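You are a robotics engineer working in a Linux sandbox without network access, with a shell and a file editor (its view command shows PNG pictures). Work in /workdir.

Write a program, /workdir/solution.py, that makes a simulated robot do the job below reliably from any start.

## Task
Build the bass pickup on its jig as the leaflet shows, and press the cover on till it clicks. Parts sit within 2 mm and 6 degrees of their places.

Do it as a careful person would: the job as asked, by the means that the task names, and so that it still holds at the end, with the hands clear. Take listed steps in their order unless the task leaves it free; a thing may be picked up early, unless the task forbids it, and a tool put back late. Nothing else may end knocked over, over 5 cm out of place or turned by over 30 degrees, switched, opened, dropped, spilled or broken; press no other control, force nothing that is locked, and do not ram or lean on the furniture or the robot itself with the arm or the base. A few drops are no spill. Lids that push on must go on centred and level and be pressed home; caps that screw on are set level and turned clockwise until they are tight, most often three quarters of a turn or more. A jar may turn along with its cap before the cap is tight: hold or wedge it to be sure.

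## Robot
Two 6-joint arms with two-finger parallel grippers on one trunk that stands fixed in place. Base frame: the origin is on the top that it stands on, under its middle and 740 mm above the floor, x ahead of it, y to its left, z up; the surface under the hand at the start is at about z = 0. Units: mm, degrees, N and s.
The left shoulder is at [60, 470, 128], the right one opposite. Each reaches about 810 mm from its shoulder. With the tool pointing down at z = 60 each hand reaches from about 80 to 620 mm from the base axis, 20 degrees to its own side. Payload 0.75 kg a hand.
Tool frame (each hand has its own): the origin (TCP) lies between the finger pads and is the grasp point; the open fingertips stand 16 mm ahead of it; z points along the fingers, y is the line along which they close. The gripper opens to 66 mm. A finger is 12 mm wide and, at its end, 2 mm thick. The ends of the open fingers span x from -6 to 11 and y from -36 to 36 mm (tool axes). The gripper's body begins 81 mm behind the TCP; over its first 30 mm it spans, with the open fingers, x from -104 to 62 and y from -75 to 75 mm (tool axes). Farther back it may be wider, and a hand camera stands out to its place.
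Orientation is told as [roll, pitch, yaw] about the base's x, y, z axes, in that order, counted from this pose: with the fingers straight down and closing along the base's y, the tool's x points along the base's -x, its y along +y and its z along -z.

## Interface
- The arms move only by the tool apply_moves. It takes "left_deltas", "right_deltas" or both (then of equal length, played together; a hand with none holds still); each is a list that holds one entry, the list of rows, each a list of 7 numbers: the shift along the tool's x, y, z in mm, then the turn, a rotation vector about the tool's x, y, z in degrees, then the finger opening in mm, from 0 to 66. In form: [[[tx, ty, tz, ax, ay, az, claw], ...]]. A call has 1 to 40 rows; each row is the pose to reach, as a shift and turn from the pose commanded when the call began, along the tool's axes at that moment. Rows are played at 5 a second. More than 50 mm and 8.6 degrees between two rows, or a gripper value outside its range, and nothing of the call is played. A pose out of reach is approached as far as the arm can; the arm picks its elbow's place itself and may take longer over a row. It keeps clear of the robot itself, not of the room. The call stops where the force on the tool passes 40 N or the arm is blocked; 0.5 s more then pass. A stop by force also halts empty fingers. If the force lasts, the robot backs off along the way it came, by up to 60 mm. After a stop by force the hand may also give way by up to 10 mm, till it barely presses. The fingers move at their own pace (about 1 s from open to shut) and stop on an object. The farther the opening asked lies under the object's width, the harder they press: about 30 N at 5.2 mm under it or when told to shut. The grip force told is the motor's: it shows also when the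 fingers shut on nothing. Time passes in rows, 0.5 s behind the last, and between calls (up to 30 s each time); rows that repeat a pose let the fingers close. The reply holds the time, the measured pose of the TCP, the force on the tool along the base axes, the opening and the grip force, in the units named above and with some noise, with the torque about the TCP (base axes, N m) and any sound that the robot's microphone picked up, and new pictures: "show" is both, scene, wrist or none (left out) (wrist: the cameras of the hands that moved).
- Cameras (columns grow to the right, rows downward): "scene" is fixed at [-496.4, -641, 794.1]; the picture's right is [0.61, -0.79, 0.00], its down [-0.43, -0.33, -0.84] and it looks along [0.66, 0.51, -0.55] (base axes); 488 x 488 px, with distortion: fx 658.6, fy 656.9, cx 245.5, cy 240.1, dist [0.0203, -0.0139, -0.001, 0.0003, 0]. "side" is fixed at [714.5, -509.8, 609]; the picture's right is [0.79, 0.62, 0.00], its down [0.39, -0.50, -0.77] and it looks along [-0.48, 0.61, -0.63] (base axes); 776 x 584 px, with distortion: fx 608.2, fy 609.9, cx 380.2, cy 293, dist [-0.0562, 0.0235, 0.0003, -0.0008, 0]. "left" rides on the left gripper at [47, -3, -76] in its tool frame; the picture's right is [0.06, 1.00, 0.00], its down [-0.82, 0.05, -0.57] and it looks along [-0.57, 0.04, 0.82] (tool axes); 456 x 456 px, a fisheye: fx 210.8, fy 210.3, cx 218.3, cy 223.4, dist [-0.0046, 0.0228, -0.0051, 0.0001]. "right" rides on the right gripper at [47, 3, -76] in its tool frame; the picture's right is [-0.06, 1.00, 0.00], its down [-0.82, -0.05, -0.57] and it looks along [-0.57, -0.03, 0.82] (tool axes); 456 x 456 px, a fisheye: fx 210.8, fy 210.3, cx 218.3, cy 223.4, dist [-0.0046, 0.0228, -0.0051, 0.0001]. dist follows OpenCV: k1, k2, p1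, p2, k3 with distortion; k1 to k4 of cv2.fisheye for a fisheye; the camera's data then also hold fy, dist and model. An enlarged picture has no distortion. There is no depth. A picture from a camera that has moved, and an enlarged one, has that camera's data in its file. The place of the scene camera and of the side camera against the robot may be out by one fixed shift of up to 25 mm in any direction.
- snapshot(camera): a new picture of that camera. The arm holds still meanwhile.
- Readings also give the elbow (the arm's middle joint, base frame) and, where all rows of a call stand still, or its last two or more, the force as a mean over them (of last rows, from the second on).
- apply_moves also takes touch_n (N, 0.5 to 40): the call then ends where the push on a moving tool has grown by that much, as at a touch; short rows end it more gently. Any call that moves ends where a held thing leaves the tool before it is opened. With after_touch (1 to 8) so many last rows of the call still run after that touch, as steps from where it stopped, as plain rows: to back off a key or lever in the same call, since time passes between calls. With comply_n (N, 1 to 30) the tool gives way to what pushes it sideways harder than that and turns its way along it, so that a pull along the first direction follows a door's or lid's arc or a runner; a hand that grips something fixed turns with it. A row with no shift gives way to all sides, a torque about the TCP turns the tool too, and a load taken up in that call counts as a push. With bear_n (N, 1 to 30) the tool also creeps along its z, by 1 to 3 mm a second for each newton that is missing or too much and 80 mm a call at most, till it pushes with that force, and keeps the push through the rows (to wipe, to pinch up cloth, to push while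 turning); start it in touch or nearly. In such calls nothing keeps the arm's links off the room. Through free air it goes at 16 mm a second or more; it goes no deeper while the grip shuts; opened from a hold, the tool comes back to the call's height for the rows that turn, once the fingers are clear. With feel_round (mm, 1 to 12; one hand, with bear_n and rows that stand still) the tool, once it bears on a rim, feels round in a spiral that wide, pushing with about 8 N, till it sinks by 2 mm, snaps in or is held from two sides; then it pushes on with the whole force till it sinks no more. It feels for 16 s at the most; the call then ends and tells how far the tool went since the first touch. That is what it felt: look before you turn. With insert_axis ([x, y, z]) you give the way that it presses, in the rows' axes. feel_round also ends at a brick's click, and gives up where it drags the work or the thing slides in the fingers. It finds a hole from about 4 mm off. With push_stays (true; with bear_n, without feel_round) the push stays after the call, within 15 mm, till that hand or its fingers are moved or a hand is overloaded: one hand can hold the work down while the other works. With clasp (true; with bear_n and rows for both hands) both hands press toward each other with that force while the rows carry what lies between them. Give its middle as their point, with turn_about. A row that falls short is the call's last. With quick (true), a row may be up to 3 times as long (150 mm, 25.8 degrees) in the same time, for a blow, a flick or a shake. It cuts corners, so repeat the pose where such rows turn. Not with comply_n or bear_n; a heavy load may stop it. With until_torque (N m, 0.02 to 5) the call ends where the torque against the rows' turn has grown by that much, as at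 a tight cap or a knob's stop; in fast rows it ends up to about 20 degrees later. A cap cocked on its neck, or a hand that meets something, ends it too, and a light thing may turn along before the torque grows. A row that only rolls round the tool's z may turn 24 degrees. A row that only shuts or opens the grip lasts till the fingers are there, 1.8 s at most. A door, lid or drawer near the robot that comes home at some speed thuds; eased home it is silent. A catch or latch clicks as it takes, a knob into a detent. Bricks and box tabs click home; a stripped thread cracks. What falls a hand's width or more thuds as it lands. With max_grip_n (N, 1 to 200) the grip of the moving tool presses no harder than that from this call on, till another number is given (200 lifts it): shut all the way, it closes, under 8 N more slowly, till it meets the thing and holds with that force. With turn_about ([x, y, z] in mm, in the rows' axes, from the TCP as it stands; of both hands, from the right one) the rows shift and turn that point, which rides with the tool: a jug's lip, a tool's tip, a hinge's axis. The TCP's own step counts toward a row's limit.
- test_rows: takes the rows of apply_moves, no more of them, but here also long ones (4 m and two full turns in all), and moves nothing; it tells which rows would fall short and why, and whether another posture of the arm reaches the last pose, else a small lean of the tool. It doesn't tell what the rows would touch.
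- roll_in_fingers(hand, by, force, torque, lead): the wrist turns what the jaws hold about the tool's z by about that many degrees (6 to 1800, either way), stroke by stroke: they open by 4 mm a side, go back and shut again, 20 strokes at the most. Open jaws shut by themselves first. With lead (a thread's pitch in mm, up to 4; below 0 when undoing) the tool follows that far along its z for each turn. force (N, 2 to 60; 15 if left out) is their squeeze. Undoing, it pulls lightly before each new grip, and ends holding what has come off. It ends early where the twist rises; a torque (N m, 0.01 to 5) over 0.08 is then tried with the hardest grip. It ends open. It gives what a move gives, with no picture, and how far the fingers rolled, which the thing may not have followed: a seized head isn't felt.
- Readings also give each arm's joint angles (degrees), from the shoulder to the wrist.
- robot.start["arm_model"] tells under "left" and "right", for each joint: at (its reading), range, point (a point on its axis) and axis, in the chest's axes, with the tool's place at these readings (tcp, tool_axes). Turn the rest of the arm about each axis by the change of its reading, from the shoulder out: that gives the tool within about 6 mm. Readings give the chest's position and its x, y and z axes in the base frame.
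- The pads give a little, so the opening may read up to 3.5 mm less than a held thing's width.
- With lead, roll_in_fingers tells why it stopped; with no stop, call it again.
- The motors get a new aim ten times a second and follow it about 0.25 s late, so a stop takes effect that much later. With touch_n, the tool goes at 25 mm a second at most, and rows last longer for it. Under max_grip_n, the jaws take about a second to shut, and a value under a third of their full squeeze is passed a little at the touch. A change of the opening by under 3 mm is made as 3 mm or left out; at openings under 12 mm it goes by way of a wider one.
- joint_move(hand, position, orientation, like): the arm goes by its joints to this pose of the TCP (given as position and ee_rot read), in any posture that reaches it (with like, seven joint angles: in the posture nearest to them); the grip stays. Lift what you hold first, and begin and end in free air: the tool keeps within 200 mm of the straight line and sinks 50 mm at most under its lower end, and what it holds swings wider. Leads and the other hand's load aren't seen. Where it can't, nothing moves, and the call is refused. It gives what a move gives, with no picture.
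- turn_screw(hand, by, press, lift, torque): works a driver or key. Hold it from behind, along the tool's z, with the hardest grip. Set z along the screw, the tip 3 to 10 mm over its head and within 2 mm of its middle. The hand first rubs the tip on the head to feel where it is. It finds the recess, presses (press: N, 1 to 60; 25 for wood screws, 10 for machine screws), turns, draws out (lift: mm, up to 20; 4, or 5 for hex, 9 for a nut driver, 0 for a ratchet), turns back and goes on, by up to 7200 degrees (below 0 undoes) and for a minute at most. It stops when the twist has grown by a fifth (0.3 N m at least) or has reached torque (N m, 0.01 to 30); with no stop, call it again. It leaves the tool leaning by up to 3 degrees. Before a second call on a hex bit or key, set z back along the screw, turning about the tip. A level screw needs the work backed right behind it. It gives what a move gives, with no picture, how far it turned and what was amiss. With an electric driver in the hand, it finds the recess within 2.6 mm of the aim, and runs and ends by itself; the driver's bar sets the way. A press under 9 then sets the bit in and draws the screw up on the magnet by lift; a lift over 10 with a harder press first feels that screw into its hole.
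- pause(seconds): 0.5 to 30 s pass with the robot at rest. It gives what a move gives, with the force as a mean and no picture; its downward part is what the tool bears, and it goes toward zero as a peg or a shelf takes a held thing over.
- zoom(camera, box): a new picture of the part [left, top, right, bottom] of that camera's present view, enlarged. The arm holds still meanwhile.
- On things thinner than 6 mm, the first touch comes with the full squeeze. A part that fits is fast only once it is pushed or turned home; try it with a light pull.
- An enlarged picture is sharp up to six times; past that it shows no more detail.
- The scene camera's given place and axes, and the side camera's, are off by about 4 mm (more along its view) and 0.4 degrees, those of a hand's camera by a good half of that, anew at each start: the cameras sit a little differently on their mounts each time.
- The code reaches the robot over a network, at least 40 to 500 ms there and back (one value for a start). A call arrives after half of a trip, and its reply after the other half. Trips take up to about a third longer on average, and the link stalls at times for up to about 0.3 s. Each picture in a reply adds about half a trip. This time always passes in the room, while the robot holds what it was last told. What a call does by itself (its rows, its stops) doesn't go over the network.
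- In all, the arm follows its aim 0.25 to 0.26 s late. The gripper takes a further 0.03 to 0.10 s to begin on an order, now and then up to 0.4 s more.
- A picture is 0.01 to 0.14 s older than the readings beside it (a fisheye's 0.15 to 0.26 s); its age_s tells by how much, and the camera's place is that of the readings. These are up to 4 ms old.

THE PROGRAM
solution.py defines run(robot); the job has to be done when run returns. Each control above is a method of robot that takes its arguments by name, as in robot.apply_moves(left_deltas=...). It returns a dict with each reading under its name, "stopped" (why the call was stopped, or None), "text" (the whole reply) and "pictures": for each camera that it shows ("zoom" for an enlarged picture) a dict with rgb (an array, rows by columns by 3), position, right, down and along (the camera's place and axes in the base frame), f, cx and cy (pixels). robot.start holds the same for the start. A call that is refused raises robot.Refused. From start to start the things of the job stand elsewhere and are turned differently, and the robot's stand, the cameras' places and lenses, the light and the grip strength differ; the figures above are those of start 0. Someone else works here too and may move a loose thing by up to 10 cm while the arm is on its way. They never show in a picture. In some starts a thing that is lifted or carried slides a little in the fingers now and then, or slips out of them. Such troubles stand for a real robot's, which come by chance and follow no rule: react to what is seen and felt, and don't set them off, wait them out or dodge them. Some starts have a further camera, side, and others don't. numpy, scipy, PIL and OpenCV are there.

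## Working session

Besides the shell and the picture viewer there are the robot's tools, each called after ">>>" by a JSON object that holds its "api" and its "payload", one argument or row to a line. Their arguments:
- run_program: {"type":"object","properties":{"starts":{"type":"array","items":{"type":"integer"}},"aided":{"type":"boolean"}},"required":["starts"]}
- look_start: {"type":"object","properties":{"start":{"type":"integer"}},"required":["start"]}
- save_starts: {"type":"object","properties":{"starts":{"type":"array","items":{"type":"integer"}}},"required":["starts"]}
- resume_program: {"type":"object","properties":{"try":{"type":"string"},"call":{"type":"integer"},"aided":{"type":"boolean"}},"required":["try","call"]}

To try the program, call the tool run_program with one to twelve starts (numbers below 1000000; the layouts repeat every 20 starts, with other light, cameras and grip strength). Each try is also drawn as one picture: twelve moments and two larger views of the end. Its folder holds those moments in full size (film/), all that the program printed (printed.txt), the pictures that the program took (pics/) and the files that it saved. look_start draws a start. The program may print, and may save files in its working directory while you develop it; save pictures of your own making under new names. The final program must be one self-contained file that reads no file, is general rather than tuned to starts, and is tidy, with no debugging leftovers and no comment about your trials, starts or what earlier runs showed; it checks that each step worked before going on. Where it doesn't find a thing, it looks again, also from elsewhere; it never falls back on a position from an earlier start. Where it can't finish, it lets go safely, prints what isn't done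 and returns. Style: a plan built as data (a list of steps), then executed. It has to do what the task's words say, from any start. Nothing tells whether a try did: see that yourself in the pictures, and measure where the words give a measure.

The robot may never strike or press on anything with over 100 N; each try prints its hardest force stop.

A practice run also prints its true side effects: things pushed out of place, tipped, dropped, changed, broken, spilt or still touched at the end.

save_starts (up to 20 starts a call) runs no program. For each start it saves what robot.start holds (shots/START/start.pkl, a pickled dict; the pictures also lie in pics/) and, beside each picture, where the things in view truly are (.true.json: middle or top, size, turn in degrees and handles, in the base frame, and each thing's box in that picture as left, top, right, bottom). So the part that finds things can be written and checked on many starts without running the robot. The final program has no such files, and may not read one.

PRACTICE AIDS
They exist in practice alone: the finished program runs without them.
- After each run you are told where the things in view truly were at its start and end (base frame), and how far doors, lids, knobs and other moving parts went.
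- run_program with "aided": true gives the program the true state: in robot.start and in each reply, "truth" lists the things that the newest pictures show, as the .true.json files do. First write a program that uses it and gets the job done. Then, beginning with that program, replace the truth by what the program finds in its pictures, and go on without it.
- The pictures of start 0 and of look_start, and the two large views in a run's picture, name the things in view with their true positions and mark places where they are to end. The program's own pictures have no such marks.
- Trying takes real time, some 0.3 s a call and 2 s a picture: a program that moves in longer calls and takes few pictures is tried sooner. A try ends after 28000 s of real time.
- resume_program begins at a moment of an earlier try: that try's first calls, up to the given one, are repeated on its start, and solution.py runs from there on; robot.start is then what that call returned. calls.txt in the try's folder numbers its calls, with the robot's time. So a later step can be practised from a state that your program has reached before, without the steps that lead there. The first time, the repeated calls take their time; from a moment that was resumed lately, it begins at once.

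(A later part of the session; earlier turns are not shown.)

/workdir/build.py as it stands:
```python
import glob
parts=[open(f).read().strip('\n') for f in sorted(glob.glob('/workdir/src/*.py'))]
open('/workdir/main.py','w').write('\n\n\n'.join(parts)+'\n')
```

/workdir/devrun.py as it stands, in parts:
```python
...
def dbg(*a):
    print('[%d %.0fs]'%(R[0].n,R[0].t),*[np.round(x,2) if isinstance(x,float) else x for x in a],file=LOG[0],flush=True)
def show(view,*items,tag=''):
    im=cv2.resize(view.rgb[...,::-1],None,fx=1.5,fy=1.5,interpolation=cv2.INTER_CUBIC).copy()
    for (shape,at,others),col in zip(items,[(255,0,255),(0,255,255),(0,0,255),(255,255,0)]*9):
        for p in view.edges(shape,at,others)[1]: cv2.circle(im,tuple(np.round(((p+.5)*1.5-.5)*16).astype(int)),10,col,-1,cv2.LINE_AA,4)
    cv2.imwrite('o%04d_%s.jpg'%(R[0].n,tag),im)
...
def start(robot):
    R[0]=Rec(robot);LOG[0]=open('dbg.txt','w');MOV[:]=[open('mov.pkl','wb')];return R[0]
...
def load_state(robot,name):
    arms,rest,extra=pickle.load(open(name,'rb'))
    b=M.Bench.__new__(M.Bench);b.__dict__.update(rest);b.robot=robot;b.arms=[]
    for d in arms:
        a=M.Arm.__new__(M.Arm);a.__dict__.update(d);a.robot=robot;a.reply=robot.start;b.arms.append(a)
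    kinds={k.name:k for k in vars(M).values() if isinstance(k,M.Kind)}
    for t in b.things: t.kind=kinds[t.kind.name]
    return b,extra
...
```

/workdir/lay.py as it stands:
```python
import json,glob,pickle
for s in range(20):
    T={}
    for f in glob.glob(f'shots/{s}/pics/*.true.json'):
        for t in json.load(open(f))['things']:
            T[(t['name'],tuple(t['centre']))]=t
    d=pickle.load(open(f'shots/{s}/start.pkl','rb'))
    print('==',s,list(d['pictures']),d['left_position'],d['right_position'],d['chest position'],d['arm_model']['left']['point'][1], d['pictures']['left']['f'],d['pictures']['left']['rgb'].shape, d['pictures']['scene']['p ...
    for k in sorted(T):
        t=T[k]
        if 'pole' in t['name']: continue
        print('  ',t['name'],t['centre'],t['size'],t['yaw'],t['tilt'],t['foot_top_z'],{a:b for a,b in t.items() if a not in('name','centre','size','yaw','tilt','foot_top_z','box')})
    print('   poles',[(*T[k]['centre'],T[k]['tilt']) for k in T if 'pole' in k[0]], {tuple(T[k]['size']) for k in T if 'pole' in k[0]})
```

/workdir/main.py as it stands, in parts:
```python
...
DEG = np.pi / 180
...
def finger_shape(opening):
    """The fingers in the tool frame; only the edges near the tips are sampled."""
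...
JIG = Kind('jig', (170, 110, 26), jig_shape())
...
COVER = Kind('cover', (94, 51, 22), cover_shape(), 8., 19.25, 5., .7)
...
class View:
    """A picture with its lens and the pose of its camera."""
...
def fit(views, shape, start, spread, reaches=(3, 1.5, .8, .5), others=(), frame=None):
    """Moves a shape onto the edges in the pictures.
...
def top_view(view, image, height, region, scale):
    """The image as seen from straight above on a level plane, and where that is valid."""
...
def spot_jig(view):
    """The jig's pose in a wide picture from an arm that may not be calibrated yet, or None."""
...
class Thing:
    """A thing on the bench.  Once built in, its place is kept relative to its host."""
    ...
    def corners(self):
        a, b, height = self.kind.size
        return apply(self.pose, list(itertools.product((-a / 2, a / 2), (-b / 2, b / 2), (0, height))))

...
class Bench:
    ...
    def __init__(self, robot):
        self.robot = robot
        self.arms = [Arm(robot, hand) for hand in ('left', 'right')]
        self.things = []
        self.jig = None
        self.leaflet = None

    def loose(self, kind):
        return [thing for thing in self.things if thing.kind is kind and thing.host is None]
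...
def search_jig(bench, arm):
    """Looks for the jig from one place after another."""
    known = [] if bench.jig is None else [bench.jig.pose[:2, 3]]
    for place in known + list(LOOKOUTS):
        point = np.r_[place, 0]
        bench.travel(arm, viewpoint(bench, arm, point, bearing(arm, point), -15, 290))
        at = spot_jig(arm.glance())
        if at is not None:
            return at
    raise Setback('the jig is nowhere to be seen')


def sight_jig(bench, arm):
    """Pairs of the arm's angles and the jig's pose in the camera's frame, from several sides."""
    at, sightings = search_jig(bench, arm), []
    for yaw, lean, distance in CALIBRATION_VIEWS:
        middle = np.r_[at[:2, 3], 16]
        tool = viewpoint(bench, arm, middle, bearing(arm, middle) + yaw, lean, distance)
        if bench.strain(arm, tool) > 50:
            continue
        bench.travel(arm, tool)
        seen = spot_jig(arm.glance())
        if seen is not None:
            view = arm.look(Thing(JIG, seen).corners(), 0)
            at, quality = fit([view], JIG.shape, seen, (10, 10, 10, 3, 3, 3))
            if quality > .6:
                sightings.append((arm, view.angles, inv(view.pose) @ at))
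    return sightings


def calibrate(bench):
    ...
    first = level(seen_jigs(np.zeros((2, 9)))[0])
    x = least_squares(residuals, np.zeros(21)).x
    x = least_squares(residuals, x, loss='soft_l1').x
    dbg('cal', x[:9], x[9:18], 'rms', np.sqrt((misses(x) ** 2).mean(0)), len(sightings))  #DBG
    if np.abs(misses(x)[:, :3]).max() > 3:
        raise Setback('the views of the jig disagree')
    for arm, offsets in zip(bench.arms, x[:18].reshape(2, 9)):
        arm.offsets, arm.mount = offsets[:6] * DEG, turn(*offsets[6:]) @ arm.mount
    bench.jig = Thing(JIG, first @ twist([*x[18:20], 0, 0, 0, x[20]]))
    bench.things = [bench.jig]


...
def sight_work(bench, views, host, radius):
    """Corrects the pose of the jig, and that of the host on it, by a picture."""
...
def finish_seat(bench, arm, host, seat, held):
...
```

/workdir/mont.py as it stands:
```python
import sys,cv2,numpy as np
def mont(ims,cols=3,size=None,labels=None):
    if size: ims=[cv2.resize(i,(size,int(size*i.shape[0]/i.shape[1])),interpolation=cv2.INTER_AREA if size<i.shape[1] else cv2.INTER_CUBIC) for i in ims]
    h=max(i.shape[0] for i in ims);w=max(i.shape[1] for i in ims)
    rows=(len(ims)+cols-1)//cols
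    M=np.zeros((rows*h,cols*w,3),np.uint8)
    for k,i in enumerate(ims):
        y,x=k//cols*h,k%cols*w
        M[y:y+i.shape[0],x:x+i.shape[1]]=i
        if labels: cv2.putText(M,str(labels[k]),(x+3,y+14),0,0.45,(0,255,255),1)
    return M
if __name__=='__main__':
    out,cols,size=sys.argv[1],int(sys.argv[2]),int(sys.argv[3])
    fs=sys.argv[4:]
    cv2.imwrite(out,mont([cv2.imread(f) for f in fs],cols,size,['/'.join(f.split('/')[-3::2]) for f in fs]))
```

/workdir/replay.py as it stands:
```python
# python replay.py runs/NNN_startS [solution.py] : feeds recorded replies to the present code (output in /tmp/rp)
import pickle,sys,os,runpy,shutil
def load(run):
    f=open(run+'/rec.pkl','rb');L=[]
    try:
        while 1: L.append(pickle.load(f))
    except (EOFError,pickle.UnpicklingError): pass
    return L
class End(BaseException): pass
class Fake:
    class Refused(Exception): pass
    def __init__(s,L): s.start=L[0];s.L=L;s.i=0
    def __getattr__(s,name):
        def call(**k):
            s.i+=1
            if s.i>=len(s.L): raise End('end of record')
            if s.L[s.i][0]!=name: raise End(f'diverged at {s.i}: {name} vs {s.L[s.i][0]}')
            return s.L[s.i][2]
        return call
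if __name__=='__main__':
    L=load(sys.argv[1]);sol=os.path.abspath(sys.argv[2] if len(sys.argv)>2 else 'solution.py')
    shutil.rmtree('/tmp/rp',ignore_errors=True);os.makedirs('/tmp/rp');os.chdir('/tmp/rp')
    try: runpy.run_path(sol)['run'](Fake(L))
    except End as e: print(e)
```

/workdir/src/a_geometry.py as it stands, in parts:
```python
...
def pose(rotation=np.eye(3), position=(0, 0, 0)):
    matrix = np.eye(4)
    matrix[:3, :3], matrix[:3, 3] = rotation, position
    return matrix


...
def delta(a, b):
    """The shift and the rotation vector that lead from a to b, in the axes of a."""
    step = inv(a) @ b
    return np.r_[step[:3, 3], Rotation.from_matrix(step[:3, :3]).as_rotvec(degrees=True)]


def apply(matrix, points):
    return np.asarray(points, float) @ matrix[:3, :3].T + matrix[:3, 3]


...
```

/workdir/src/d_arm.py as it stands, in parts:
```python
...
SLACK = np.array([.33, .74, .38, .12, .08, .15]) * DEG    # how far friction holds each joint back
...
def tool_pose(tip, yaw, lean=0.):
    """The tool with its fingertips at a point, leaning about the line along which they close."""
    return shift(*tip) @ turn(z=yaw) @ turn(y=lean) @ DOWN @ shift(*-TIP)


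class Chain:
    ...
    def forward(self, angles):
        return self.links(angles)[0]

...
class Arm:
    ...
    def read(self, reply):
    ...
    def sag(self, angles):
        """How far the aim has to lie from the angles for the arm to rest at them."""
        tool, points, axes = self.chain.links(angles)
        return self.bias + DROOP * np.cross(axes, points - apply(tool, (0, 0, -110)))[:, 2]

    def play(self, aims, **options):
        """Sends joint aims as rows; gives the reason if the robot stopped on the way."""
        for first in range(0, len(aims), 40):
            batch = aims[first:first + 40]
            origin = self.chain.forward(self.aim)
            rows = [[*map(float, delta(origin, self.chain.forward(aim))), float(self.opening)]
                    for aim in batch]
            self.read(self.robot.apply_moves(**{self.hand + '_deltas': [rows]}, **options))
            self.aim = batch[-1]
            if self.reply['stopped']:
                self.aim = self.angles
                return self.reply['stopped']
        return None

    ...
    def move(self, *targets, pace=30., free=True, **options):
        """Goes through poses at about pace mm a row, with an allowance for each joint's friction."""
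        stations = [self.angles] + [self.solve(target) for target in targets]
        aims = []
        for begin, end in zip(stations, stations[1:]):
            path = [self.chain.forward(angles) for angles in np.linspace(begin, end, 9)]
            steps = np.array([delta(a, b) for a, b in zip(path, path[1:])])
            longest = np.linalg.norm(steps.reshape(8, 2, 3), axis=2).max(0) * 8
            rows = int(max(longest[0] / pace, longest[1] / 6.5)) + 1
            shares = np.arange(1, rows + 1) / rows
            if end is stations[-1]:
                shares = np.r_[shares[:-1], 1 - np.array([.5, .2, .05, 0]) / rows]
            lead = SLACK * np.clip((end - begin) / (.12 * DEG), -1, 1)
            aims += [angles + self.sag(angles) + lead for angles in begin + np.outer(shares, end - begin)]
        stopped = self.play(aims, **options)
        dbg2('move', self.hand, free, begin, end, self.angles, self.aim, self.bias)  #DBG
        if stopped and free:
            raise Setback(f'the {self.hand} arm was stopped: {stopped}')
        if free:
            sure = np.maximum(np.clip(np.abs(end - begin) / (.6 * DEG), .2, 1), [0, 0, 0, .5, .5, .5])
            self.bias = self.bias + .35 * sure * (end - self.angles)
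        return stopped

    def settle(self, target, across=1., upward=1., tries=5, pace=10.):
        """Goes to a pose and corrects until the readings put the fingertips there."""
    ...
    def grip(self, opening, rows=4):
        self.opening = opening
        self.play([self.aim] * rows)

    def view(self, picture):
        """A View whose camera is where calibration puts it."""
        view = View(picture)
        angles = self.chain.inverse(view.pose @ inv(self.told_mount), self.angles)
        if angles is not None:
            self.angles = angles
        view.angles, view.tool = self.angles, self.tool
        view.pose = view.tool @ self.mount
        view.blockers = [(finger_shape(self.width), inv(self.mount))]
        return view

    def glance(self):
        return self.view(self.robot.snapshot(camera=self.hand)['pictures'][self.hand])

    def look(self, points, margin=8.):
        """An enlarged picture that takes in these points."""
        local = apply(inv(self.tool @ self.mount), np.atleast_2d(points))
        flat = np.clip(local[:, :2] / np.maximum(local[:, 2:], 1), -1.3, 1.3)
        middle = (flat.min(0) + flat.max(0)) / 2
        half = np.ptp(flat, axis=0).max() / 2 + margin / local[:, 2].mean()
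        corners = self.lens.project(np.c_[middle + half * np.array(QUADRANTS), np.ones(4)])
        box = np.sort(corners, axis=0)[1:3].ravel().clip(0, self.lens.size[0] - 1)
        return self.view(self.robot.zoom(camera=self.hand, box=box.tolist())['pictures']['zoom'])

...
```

View /workdir/runs/014_start18/film.png

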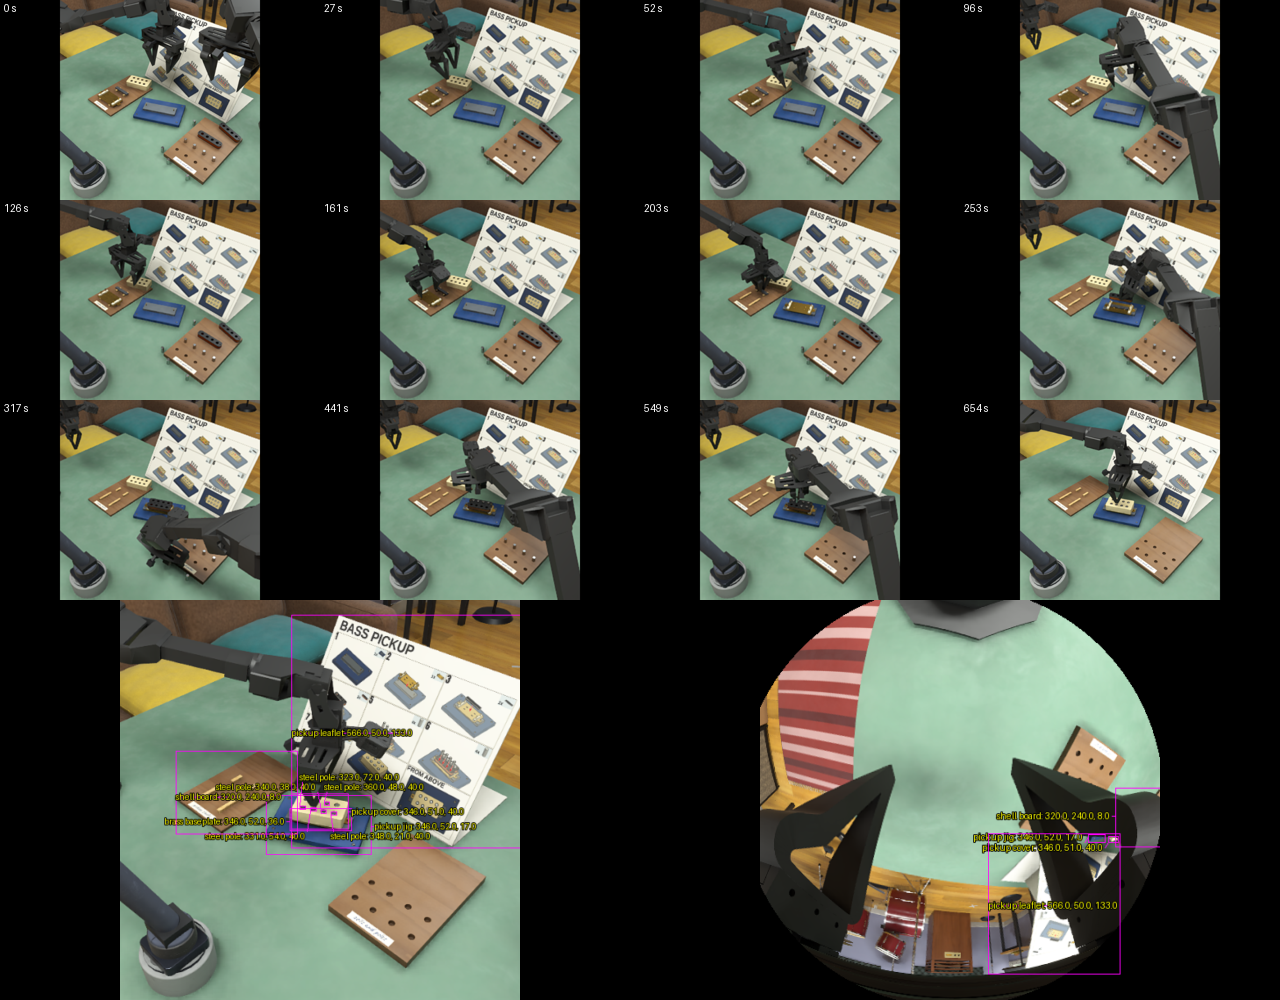

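```bash
cd /workdir && grep -v -E " (jig|host) " runs/014_start1/dbg.txt | cut -c1-110 | tail -48; cd runs/014_start1; ls o01*; cd /workdir; python mont.py v/m.png 3 480 $(ls runs/014_start1/o01*sight.jpg | sed -n '2p;4p;5p') runs/014_start18/o017[68]_sight.jpg runs/014_start18/o0324_check.jpg
```

```text
[111 205s] sight [ 0.71  0.78 19.37  0.22  0.24 -0.21] F [ 1.4 -2.4  2.3]
[113 208s]  held 0.85 [-0.48  0.01  0.16  0.14 -0.66 -0.01] f 435.4
[113 208s] sight [-2.05 -0.85  7.11 -0.17 -0.93 -0.09] F [ 0.9 -2.1  2.1]
[117 212s]  held 0.88 [ 0.45  0.   -0.12 -0.01  0.79  0.04] f 426.5
[117 212s] sight [-0.08  0.22  7.51 -0.16  0.75 -0.11] F [ 3.1 -6.5  1.3]
[117 212s] KEEP 117 ferrite bar
[119 214s]  held 0.86 [-0.06 -0.04  0.47  0.07 -1.88 -0.06] f 427.7
[119 214s] sight [-0.95 -0.16  1.67  0.2  -1.64 -0.17] F [ 2.6 -5.9  9.1]
[120 216s] slid [ 0.47 -1.72  0.41]
[121 220s] circled 0.7 [ 1.44 -2.39  0.3 ] [ 1. -3.  3.]
[122 224s] circled 1.2 [ 1.37 -2.06  0.31] [ 5.1 -8.   3.8]
[123 224s]  held 0.9 [ 0.11  0.05 -0.08  0.05  0.61  0.08] f 420.2
[123 224s] sight [-0.    0.32  1.69  0.15  0.16  0.  ] F [ 5.1 -8.   3.8]
[127 228s]  held 0.87 [-0.01 -0.02  0.3  -0.11 -0.17  0.01] f 425.8
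[127 228s] sight [-0.57  0.16  1.94  0.19 -0.24  0.06] F [ 0.5 -1.3  9.2]
[128 230s] slid [ 0.32 -1.37 -0.12]
[129 234s] circled 0.7 [ 0.24 -1.38 -0.05] [ 0.5 -2.1  1.8]
[130 238s] circled 1.2 [ 0.35 -0.93 -0.04] [-2.6  3.6  1.2]
[131 238s]  held 0.9 [-0.13  0.02 -0.57  0.02  1.35  0.03] f 426.3
[131 238s] sight [-1.14  0.34  1.44  0.11  1.1  -0.06] F [-2.6  3.6  1.2]
[135 242s]  held 0.89 [ 0.12 -0.02  0.37  0.02 -0.94 -0.04] f 428.2
[135 242s] sight [-0.54  0.45  1.69  0.12 -0.77 -0.1 ] F [ 0.7 -0.9  8.2]
[136 244s] slid [-0.08 -1.04 -0.05]
[137 248s] circled 0.7 [-0.17 -0.67  0.06] [-0.3  1.7  0. ]
[138 252s] circled 1.2 [-0.21 -0.45  0.18] [-2.4  4.5 -0.1]
[139 252s]  held 0.9 [-0.08  0.02 -0.35  0.16  1.02  0.  ] f 427.7
[139 252s] sight [-1.18  0.37  1.61 -0.07  0.85  0.14] F [-2.4  4.5 -0.1]
[142 255s]  held 0.86 [ 0.59 -0.04  0.07 -0.42 -0.36  0.03] f 428.2
[142 255s] sight [-0.1  -0.08  1.42 -0.29 -0.46  0.22] F [ 3.2 -5.7  9.6]
[143 257s] slid [ 0.1  -1.25 -0.18]
[144 261s] circled 0.7 [ 0.66 -0.39  0.02] [-0.2  1.5 -1. ]
[145 264s] circled 1.2 [ 0.79 -0.46  0.12] [ 0.2 -1.7  1. ]
[146 264s]  held 0.88 [-0.67  0.02  0.08  0.2   0.48  0.  ] f 430.4
[146 264s] sight [-1.5   0.77  1.7   0.34  0.17 -0.04] F [ 0.2 -1.7  1. ]
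[150 270s]  held 0.91 [ 0.16 -0.02  0.3   0.08 -1.28 -0.06] f 428.9
[150 270s] sight [-0.99 -0.48  1.83  0.18 -1.38  0.06] F [-3.4  3.6  8. ]
[151 271s] slid [ 0.44 -1.38  0.23]
[152 275s] circled 0.7 [ 0.91 -0.7   0.04] [-1.3  2.9  0.1]
[153 279s] circled 1.2 [ 1.16 -2.47  0.01] [ 3.6 -6.2  2.4]
[154 279s]  held 0.9 [-0.02  0.05 -0.39  0.07  0.76  0.07] f 419.8
[154 279s] sight [0.31 0.37 1.47 0.41 0.24 0.05] F [ 3.6 -6.2  2.4]
[157 282s]  held 0.89 [-0.01 -0.03  0.25 -0.02 -0.21 -0.03] f 426.3
[157 282s] sight [-0.2   0.15  1.65  0.07 -0.38  0.06] F [ 2.  -5.7 10.5]
[158 284s] slid [ 0.32 -0.85 -0.12]
[159 288s] circled 0.7 [ 0.41 -0.25  0.17] [-2.4  5.2 -0.6]
[160 292s] circled 1.2 [ 0.45 -1.3  -0.14] [ 1.  -2.2  1.6]
[161 292s]  held 0.9 [-0.02  0.02 -0.3   0.1   0.36  0.03] f 423.8
[161 292s] sight [ 0.14  0.53  1.41  0.24 -0.18  0.14] F [ 1.  -2.2  1.6]
o0100_check.jpg
o0102_measure.jpg
o0111_sight.jpg
o0113_sight.jpg
o0117_sight.jpg
o0119_sight.jpg
o0123_sight.jpg
o0127_sight.jpg
o0131_sight.jpg
o0135_sight.jpg
o0139_sight.jpg
o0142_sight.jpg
o0146_sight.jpg
o0150_sight.jpg
o0154_sight.jpg
o0157_sight.jpg
o0161_sight.jpg
```

View /workdir/v/m.png

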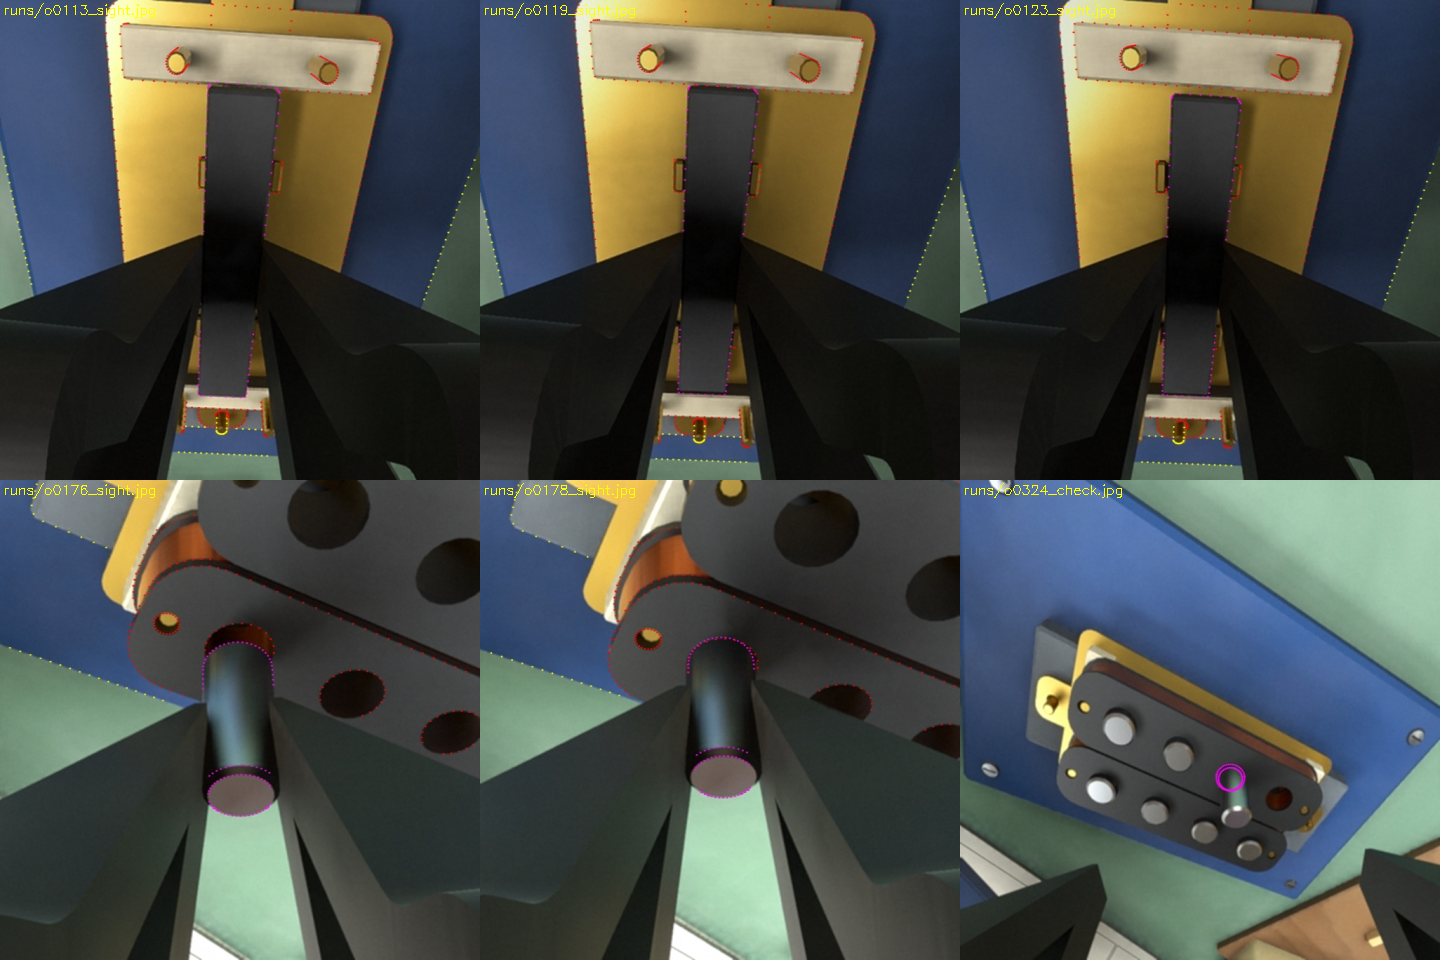

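```bash
cd /workdir && tail -4 runs/014_start18/calls.txt | cut -c1-150; cp solution.py exp_full.py; cat > solution.py <<'E'
import sys
sys.path.insert(0,'/workdir')
from devrun import *
def run(robot):
    robot=start(robot);b,(i,host,seat,held)=load_state(robot,'/workdir/runs/014_start18/st0362.pkl');arm=b.arms[i]
    M.finish_seat(b,arm,host,seat,held)
    cover=[t for t in b.things if t.kind is M.COVER][0]
    def over(h): return cover.pose@M.tool_pose((0,0,22+h),0,0)
    arm.opening=0.
    arm.settle(over(12),1,2);arm.grip(0.,6)
    arm.settle(over(4),1,2)
    for h in range(0,-30,-2):
        st=arm.move(over(h),pace=1,free=False)
        dbg(h,M.apply(M.inv(cover.pose),arm.tip),arm.force,[l for l in arm.reply['text'].split('\n') if not l.startswith(('left','right','chest'))])
        if st: break
    arm.opening=M.OPEN
    arm.move(over(30),pace=6);arm.grip(M.OPEN)
    view=arm.look(cover.corners(),15)
    M.sight_work(b,[view],host,3)
    at,q=M.fit([view],M.COVER.shape,cover.pose,(1,1,3,2,2,1));dbg(q,M.delta(cover.pose,at));show(view,(M.COVER.shape,at,()),tag='end')
E
```

```text
367 650.2 s apply_moves
368 652.7 s apply_moves
369 654.1 s apply_moves
370 654.2 s zoom
```

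>>> {"api": "resume_program", "payload": {
  "try": "014_start18",
  "call": 362,
  "aided": true
}}

```text
start 18: the program crashed; ended at 726 s after 28 calls; force stops 0; side effects: pu cover is still touched; picture: runs/015_start18/film.png
truly, at the start (base frame, mm): pickup jig middle [346.0, 52.0, 17.0], turned -64.0 degrees; brass baseplate middle [265.0, 240.0, 26.0], turned -90.0 degrees; ferrite bar middle [325.0, 240.0, 19.0], turned -90.0 degrees; copper coil middle [348.0, -165.0, 21.0], turned -90.0 degrees; copper coil middle [419.0, -196.0, 21.0], turned -104.0 degrees; steel pole middle [198.0, -120.0, 12.0], turned 6.0 degrees; steel pole middle [383.0, -78.0, 12.0], turned 102.0 degrees; steel pole middle [220.0, -77.0, 12.0], turned -26.0 degrees; steel pole middle [193.0, -197.0, 12.0], turned 59.0 degrees; steel pole middle [292.0, -111.0, 18.0], turned -90.0 degrees; steel pole middle [292.0, -147.0, 18.0], turned -90.0 degrees; steel pole middle [292.0, -183.0, 18.0], turned -90.0 degrees; steel pole middle [292.0, -219.0, 18.0], turned -90.0 degrees; pickup cover middle [408.0, 227.0, 19.0], turned -70.0 degrees; pickup leaflet middle [566.0, 50.0, 133.0], turned -92.0 degrees; shell board middle [320.0, 240.0, 8.0], turned -90.0 degrees
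truly, at the end (base frame, mm): pickup jig middle [346.0, 52.0, 17.0], turned -64.0 degrees; brass baseplate middle [346.0, 52.0, 36.0], turned -64.0 degrees; ferrite bar middle [346.0, 52.0, 31.0], turned -64.0 degrees; copper coil middle [356.0, 56.0, 41.0], turned 116.0 degrees; copper coil middle [336.0, 46.0, 41.0], turned -63.0 degrees; steel pole middle [369.0, 30.0, 40.0], turned 72.0 degrees; steel pole middle [361.0, 48.0, 40.0], turned 29.0 degrees; steel pole middle [352.0, 65.0, 40.0], turned -106.0 degrees; steel pole middle [343.0, 82.0, 40.0], turned -17.0 degrees; steel pole middle [349.0, 21.0, 40.0], turned 24.0 degrees; steel pole middle [340.0, 38.0, 40.0], turned 53.0 degrees; steel pole middle [331.0, 54.0, 40.0], turned 48.0 degrees; steel pole middle [323.0, 72.0, 40.0], turned 13.0 degrees; pickup cover middle [346.0, 51.0, 39.0], turned -64.0 degrees; shell board middle [320.0, 240.0, 8.0], turned -90.0 degrees; pickup leaflet middle [566.0, 50.0, 133.0], turned -92.0 degrees
Traceback (most recent call last):
  File "solution.py", line 17, in run
    arm.move(over(30),pace=6);arm.grip(M.OPEN)
    ~~~~~~~~^^^^^^^^^^^^^^^^^
  File "/workdir/main.py", line 584, in move
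    stopped = self.play(aims, **options)
  File "/workdir/main.py", line 552, in play
    self.read(self.robot.apply_moves(**{self.hand + '_deltas': [rows]}, **options))
              ~~~~~~~~~~~~~~~~~~~~~~^^^^^^^^^^^^^^^^^^^^^^^^^^^^^^^^^^^^^^^^^^^^^^
  File "/workdir/devrun.py", line 15, in call
    r=getattr(s.robot,name)(**k);s.n+=1;s.t=r.get('t',s.t)
Refused: row 1 steps farther than a row can; nothing moved
```

```bash
cd /workdir && cut -c1-250 runs/015_start18/dbg.txt | tail -22
```

```text
[4 648s]  held 0.92 [-0.02  0.01 -0.01  0.08 -0.06 -0.  ] f 300.9
[4 648s]  jig 0.9 [-0.31 -0.05 -0.04  0.    0.01 -0.02]
[4 648s]  host 0.78 [ 0.01 -0.01  0.01  0.    0.   -0.  ]
[4 648s] sight [-0.41  0.26  6.89 -0.05 -0.13  0.06] F [ 0.4 -0.9  2.8]
[8 654s]  jig 0.86 [-0.01  0.22 -0.1   0.01  0.07 -0.03]
[8 654s]  host 0.77 [-0.02 -0.01  0.01  0.    0.   -0.  ]
[8 654s] CHECK cover 0.96 [-0.09 -0.22  0.75  0.31  0.12 -0.07]
[13 663s] 0 [ 0.24 -0.15 23.19] [ 1.8 -1.6  6.4] ['t: 663.0']
[14 665s] -2 [ 0.24 -0.15 23.19] [-0.2  0.   8.3] ['t: 665.0']
[15 667s] -4 [ 0.4  -0.1  23.19] [-0.1 -0.7 10.2] ['t: 667.4']
[16 670s] -6 [ 0.57 -0.04 23.09] [ 1.5 -1.5 13.5] ['t: 670.3']
[17 674s] -8 [ 0.57 -0.04 23.09] [ 1.5 -1.3 16.6] ['t: 673.5']
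[18 677s] -10 [ 0.62 -0.02 23.08] [-0.1  0.8 16.6] ['t: 677.2']
[19 681s] -12 [ 0.68  0.04 23.06] [-0.2  1.7 17.2] ['t: 681.2']
[20 686s] -14 [ 0.65  0.11 23.06] [-2.2  2.3 19.2] ['t: 685.6']
[21 690s] -16 [ 0.78  0.15 23.06] [-4.3  4.8 19.8] ['t: 690.5']
[22 696s] -18 [-0.2   0.2  21.85] [-2.6  3.5 22.5] ['t: 695.7', 'heard: snap']
[23 701s] -20 [-0.17  0.25 21.83] [-9.8 14.6 20.2] ['t: 701.0']
[24 707s] -22 [-0.12  0.34 21.83] [-9.2 13.4 23.8] ['t: 706.6']
[25 713s] -24 [-0.01  0.3  21.83] [-8.9 12.3 27.1] ['t: 712.7']
[26 719s] -26 [ 0.01  0.4  21.87] [-7.3 11.  29.8] ['t: 719.1']
[27 726s] -28 [ 0.11  0.39 21.85] [-7.1  9.9 31.5] ['t: 726.0']
```

```bash
cd /workdir
python - <<'E'
import pickle,sys,numpy as np,cv2
sys.path.insert(0,'/workdir')
import main as M
from mont import mont
from replay import load
print([ (k,v) for k,v in load('runs/015_start18')[22][2].items() if not k.startswith(('left','right','chest','text','truth'))])
arms,rest,views=pickle.load(open('runs/014_start1/state.pkl','rb'))
cv2.imwrite('v/m.png',mont([v.rgb[...,::-1] for v in views],4,None,range(len(views))))
E
python lay.py | head -30 | cut -c1-200
```

```text
[('stopped', None), ('t', 695.7), ('heard', 'snap'), ('pictures', {})]
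== 0 ['scene', 'right', 'left', 'side'] [349.6, 44.4, 213.2] [284.1, -211.0, 291.1] [-0.2, 0.1, 128.0] [60.0, 470.0, 0.0] 210.8 (456, 456, 3) [-496.4 -641.   794.1]
   brass baseplate [258.0, 247.0, 26.0] [114.0, 51.0, 20.0] -92.0 0 [16.0, 36.0] {}
   copper coil [373.0, -137.0, 21.0] [87.0, 22.0, 13.0] 169.0 0 [14.0, 27.0] {}
   copper coil [447.0, -228.0, 7.0] [87.0, 22.0, 13.0] 93.0 0 [0.0, 13.0] {}
   ferrite bar [318.0, 245.0, 19.0] [68.0, 12.0, 6.0] -92.0 0 [16.0, 22.0] {}
   pickup cover [372.0, 217.0, 19.0] [94.0, 51.0, 22.0] -106.0 0 [8.0, 30.0] {}
   pickup jig [287.0, 44.0, 17.0] [170.0, 110.0, 34.0] 171.0 0 [0.0, 34.0] {}
   pickup leaflet [564.0, 44.0, 133.0] [420.0, 193.0, 265.0] -92.0 0 [0.0, 265.0] {}
   shell board [313.0, 245.0, 8.0] [140.0, 220.0, 16.0] -92.0 0 [0.0, 16.0] {}
   poles [(265.0, -78.0, 12.0, 0), (331.0, -81.0, 12.0, 0), (227.0, -81.0, 12.0, 0), (250.0, -257.0, 12.0, 0), (292.0, -111.0, 18.0, 0), (292.0, -147.0, 18.0, 0), (292.0, -183.0, 18.0, 0), (292.0, -21
== 1 ['scene', 'right', 'left', 'side'] [394.3, 469.5, 201.7] [292.9, -299.6, 342.1] [0.0, 0.1, 127.8] [60.0, 470.0, 0.0] 210.8 (456, 456, 3) [-184.2 -375.4  744.8]
   brass baseplate [267.0, 238.0, 26.0] [114.0, 51.0, 20.0] -89.0 0 [16.0, 36.0] {}
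   copper coil [292.0, -104.0, 21.0] [87.0, 22.0, 13.0] 29.0 0 [14.0, 27.0] {}
   copper coil [417.0, -111.0, 21.0] [87.0, 22.0, 13.0] 85.0 0 [14.0, 27.0] {}
   ferrite bar [327.0, 239.0, 19.0] [68.0, 12.0, 6.0] -89.0 0 [16.0, 22.0] {}
   pickup cover [395.0, 239.0, 19.0] [94.0, 51.0, 22.0] -89.0 0 [8.0, 30.0] {}
   pickup jig [302.0, 42.0, 17.0] [170.0, 110.0, 34.0] -82.0 0 [0.0, 34.0] {}
   shell board [322.0, 239.0, 8.0] [140.0, 220.0, 16.0] -89.0 0 [0.0, 16.0] {}
   poles [(379.0, -77.0, 12.0, 0), (438.0, -255.0, 12.0, 0), (209.0, -82.0, 12.0, 0), (250.0, -219.0, 18.0, 0), (377.0, -249.0, 12.0, 0), (343.0, -250.0, 12.0, 0), (292.0, -183.0, 18.0, 0), (292.0, -2
== 2 ['scene', 'right', 'left', 'side'] [287.1, 1.8, 212.2] [315.9, -381.7, 333.4] [0.1, -0.1, 127.9] [60.0, 470.0, 0.0] 210.8 (456, 456, 3) [ -63.  -500.6  830.1]
   brass baseplate [179.0, 228.0, 26.0] [114.0, 51.0, 20.0] -90.0 0 [16.0, 36.0] {}
   copper coil [88.0, -78.0, 11.0] [87.0, 22.0, 13.0] 95.0 90 [0.0, 22.0] {}
   copper coil [270.0, -94.0, 21.0] [87.0, 22.0, 13.0] -2.0 0 [14.0, 27.0] {}
   ferrite bar [239.0, 227.0, 19.0] [68.0, 12.0, 6.0] -90.0 0 [16.0, 22.0] {}
   pickup cover [291.0, 229.0, 19.0] [94.0, 51.0, 22.0] -90.0 0 [8.0, 30.0] {}
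   pickup jig [220.0, 40.0, 17.0] [170.0, 110.0, 34.0] -90.0 0 [0.0, 34.0] {}
   pickup leaflet [470.0, 39.0, 133.0] [420.0, 193.0, 265.0] -88.0 0 [0.0, 265.0] {}
   poles [(150.0, -111.0, 18.0, 0), (200.0, -74.0, 12.0, 0), (344.0, -142.0, 12.0, 0), (150.0, -219.0, 18.0, 0), (261.0, -250.0, 12.0, 0), (192.0, -147.0, 18.0, 0), (192.0, -183.0, 18.0, 0), (202.0, -
== 3 ['scene', 'right', 'left', 'side'] [351.1, 29.9, 213.2] [287.4, -206.6, 278.4] [0.0, 0.0, 128.1] [60.0, 470.0, 0.0] 210.8 (456, 456, 3) [-116.7 -303.9  833.1]
   brass baseplate [265.0, 240.0, 26.0] [114.0, 51.0, 20.0] -90.0 0 [16.0, 36.0] {}Traceback (most recent call last):
  File "/workdir/lay.py", line 8, in <module>
    print('==',s,list(d['pictures']),d['left_position'],d['right_position'],d['chest position'],d['arm_model']['left']['point'][1], d['pictures']['left']['f'],d['pictures']['left']['rgb'].shape, d['pictures']['scene']['position'])
    ~~~~~^^^^^^^^^^^^^^^^^^^^^^^^^^^^^^^^^^^^^^^^^^^^^^^^^^^^^^^^^^^^^^^^^^^^^^^^^^^^^^^^^^^^^^^^^^^^^^^^^^^^^^^^^^^^^^^^^^^^^^^^^^^^^^^^^^^^^^^^^^^^^^^^^^^^^^^^^^^^^^^^^^^^^^^^^^^^^^^^^^^^^^^^^^^^^^^^^^^^^^^^^^^^^^^^^^^^^^^^^^^^^
BrokenPipeError: [Errno 32] Broken pipe
```

View /workdir/v/m.png

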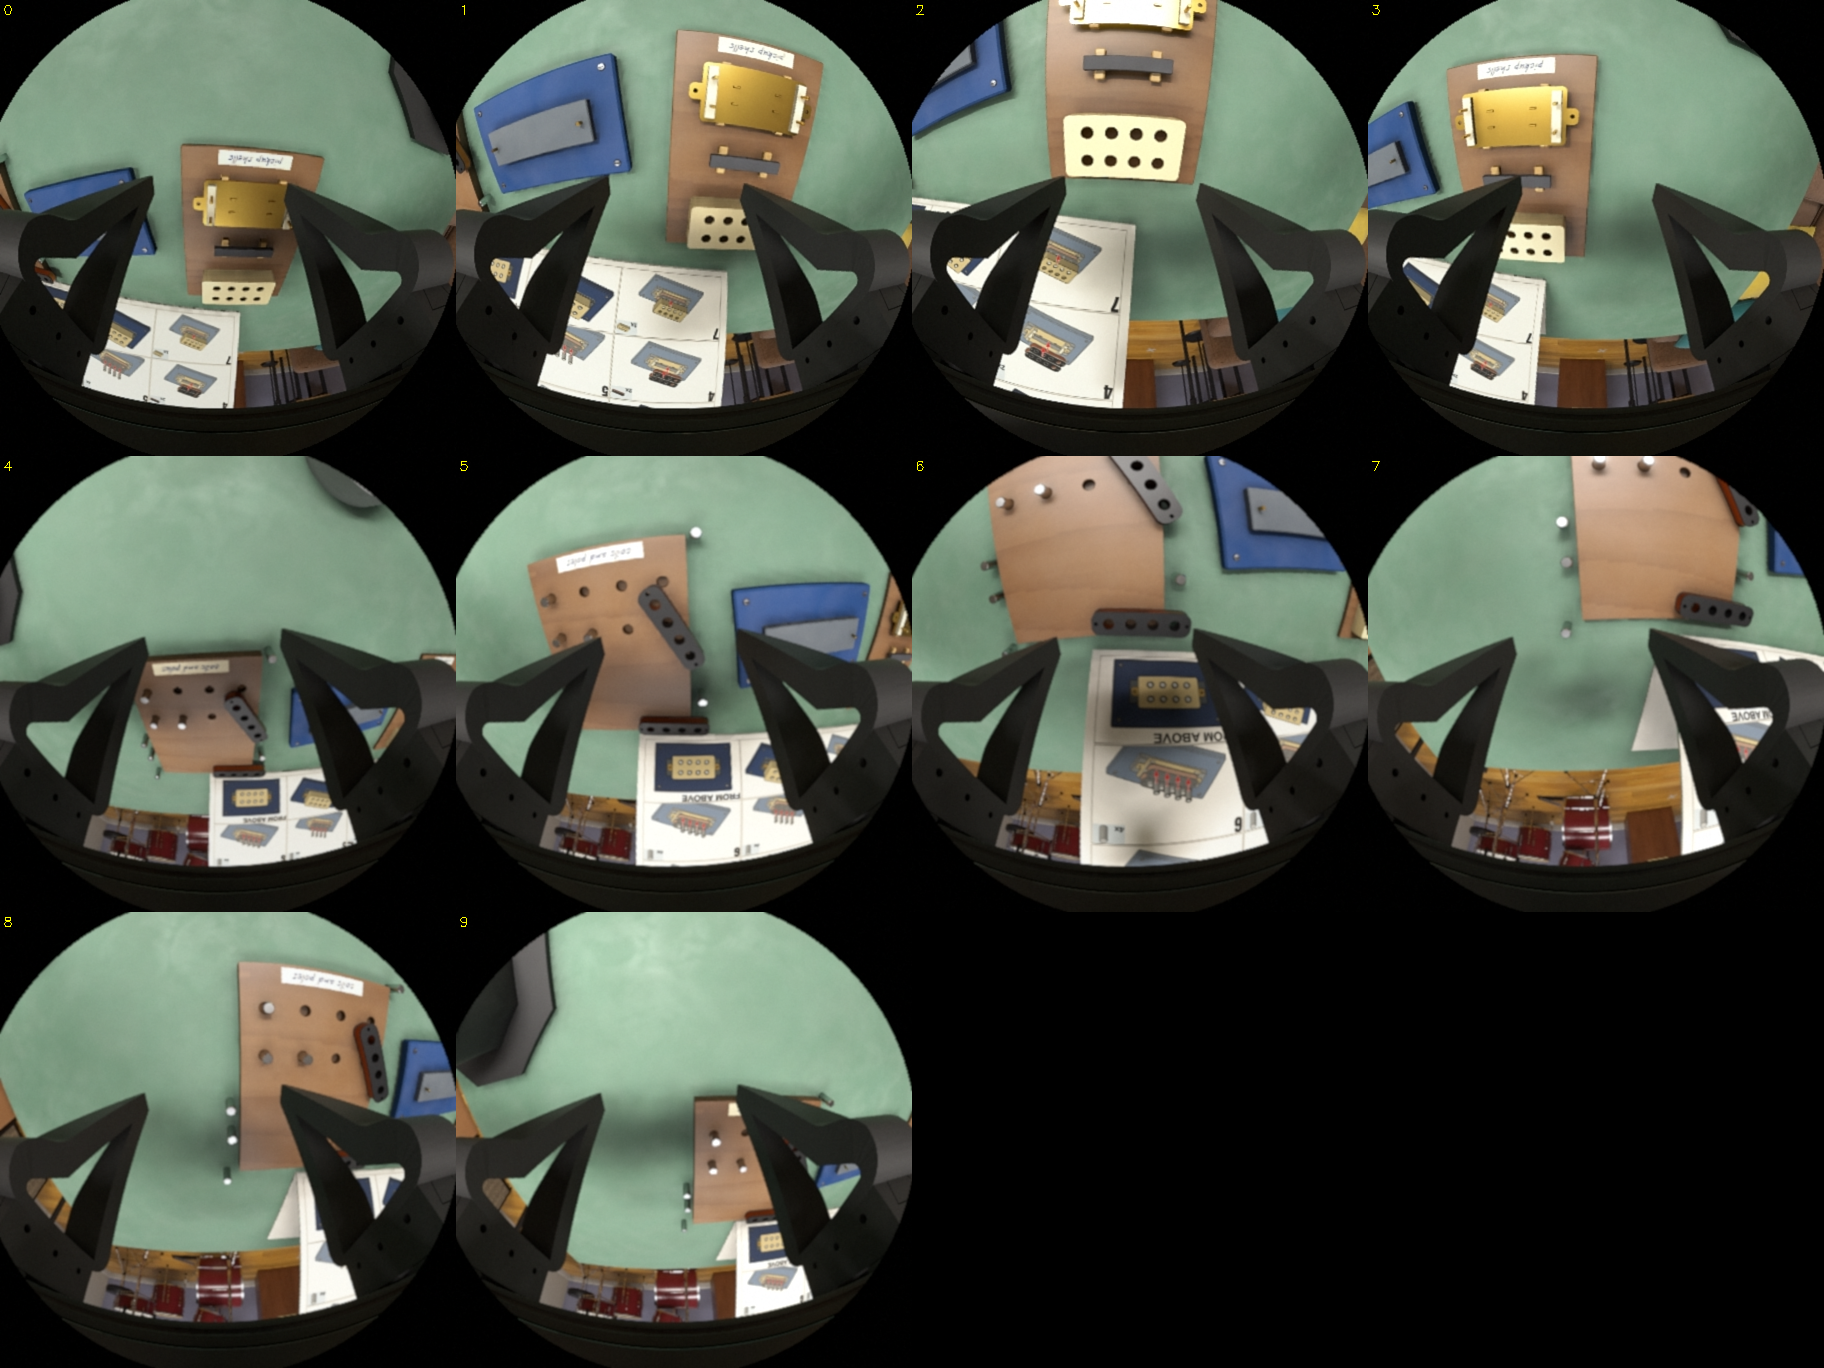

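```bash
cd /workdir && python - <<'E'
def sub(f,a,b,n=1):
    s=open(f).read();assert a in s,(f,a);open(f,'w').write(s.replace(a,b,n))
f='src/d_arm.py'
sub(f,'''        for first in range(0, len(aims), 40):''','''        aims = self.way(self.aim, aims[0], 40.)[:-1] + list(aims)
        for first in range(0, len(aims), 40):''')
sub(f,'''    def play(self''','''    def way(self, begin, end, pace):
        """Joint angles from one set to another, at most pace mm and a few degrees of the tool apart."""
        path = [self.chain.forward(angles) for angles in np.linspace(begin, end, 7)]
        steps = np.array([delta(a, b) for a, b in zip(path, path[1:])])
        longest = np.linalg.norm(steps.reshape(6, 2, 3), axis=2).max(0) * 6
        return list(np.linspace(begin, end, int(max(longest[0] / pace, longest[1] / 6.5)) + 2)[1:])

    def play(self''')
s=open(f).read()
a=s.index("            path = [self.chain.forward(angles) for angles in np.linspace(begin, end, 9)]");b=s.index("        stopped = self.play(aims")
s=s[:a]+'''            path = self.way(begin, end, pace)
            if end is stations[-1]:
                path[-1:] = [end - (end - begin) * share / len(path) for share in (.5, .2, .05, 0)]
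            lead = SLACK * np.clip((end - begin) / (.12 * DEG), -1, 1)
            aims += [angles + self.sag(angles) + lead for angles in path]
'''+s[b:]
s=s.replace("view.angles, view.tool = self.angles, self.tool","view.arm, view.angles, view.tool = self.hand, self.angles, self.tool")
s=s.replace('''        half = np.ptp(flat, axis=0).max() / 2 + margin / local[:, 2].mean()
''','''        return self.enlarge(middle, np.ptp(flat, axis=0).max() / 2 + margin / local[:, 2].mean())

    def enlarge(self, middle, half):
        """An enlarged picture of a square on the plane one unit ahead of the camera."""
''')
open(f,'w').write(s)

f='src/g_calibration.py'
sub(f,"""        at = spot_jig(arm.glance())
        if at is not None:""","""        bench.glances.append(arm.glance())
        at = spot_jig(bench.glances[-1])
        if at is not None:""")
sub(f,"""        seen = spot_jig(arm.glance())
""","""        bench.glances.append(arm.glance())
        seen = spot_jig(bench.glances[-1])
""")
sub(f,"""    bench.jig = Thing(JIG""","""        for view in bench.glances:
            if view.arm == arm.hand:
                view.pose = arm.chain.forward(view.angles + arm.offsets) @ arm.mount
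    bench.jig = Thing(JIG""")
sub('src/f_bench.py',"        self.leaflet = None\n","        self.leaflet = None\n        self.glances = []\n")
E
python build.py
cat > /tmp/lf.py <<'E'
import sys,pickle,numpy as np,cv2
sys.path.insert(0,'/workdir')
import main as M
from replay import load
from mont import mont
out=[]
for run in('012_start1','012_start16','013_start18','014_start1','011_start5'):
    try: L=load('/workdir/runs/'+run)
    except Exception as e: print(run,e);continue
    vs=[M.View(r['pictures'][k['camera']]) for n,k,r in L[1:52] if n=='snapshot']
    region=((100,-400),(800,500));W=0;V=0;acc=0
    for v in vs:
        v.blockers=[(M.finger_shape(66),M.inv(M.pose(M.Rotation.from_rotvec([-27.5,-27.5,87],degrees=True).as_matrix(),(47,0,-76))))]
        im,valid=M.top_view(v,v.rgb,0,region,.25)
        lg=np.log(im.astype(np.float32)+10)
        white=(np.ptp(lg,axis=2)<.15)&(im.min(2)>120)&valid
        W=W+white;V=V+valid;acc=acc+im*valid[...,None].astype(float)
    out+=[(acc/np.maximum(V,1)[...,None]).astype(np.uint8)[...,::-1],cv2.cvtColor((255*W/np.maximum(V,1)).astype(np.uint8),cv2.COLOR_GRAY2BGR)]
cv2.imwrite('/workdir/v/m.png',mont(out,4,300))
E
python /tmp/lf.py; python mont.py v/m2.png 5 240 $(for i in $(seq 0 19); do ls shots/$i/pics/*scene.png; done)
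```

```text
011_start5 [Errno 2] No such file or directory: '/workdir/runs/011_start5/rec.pkl'
```

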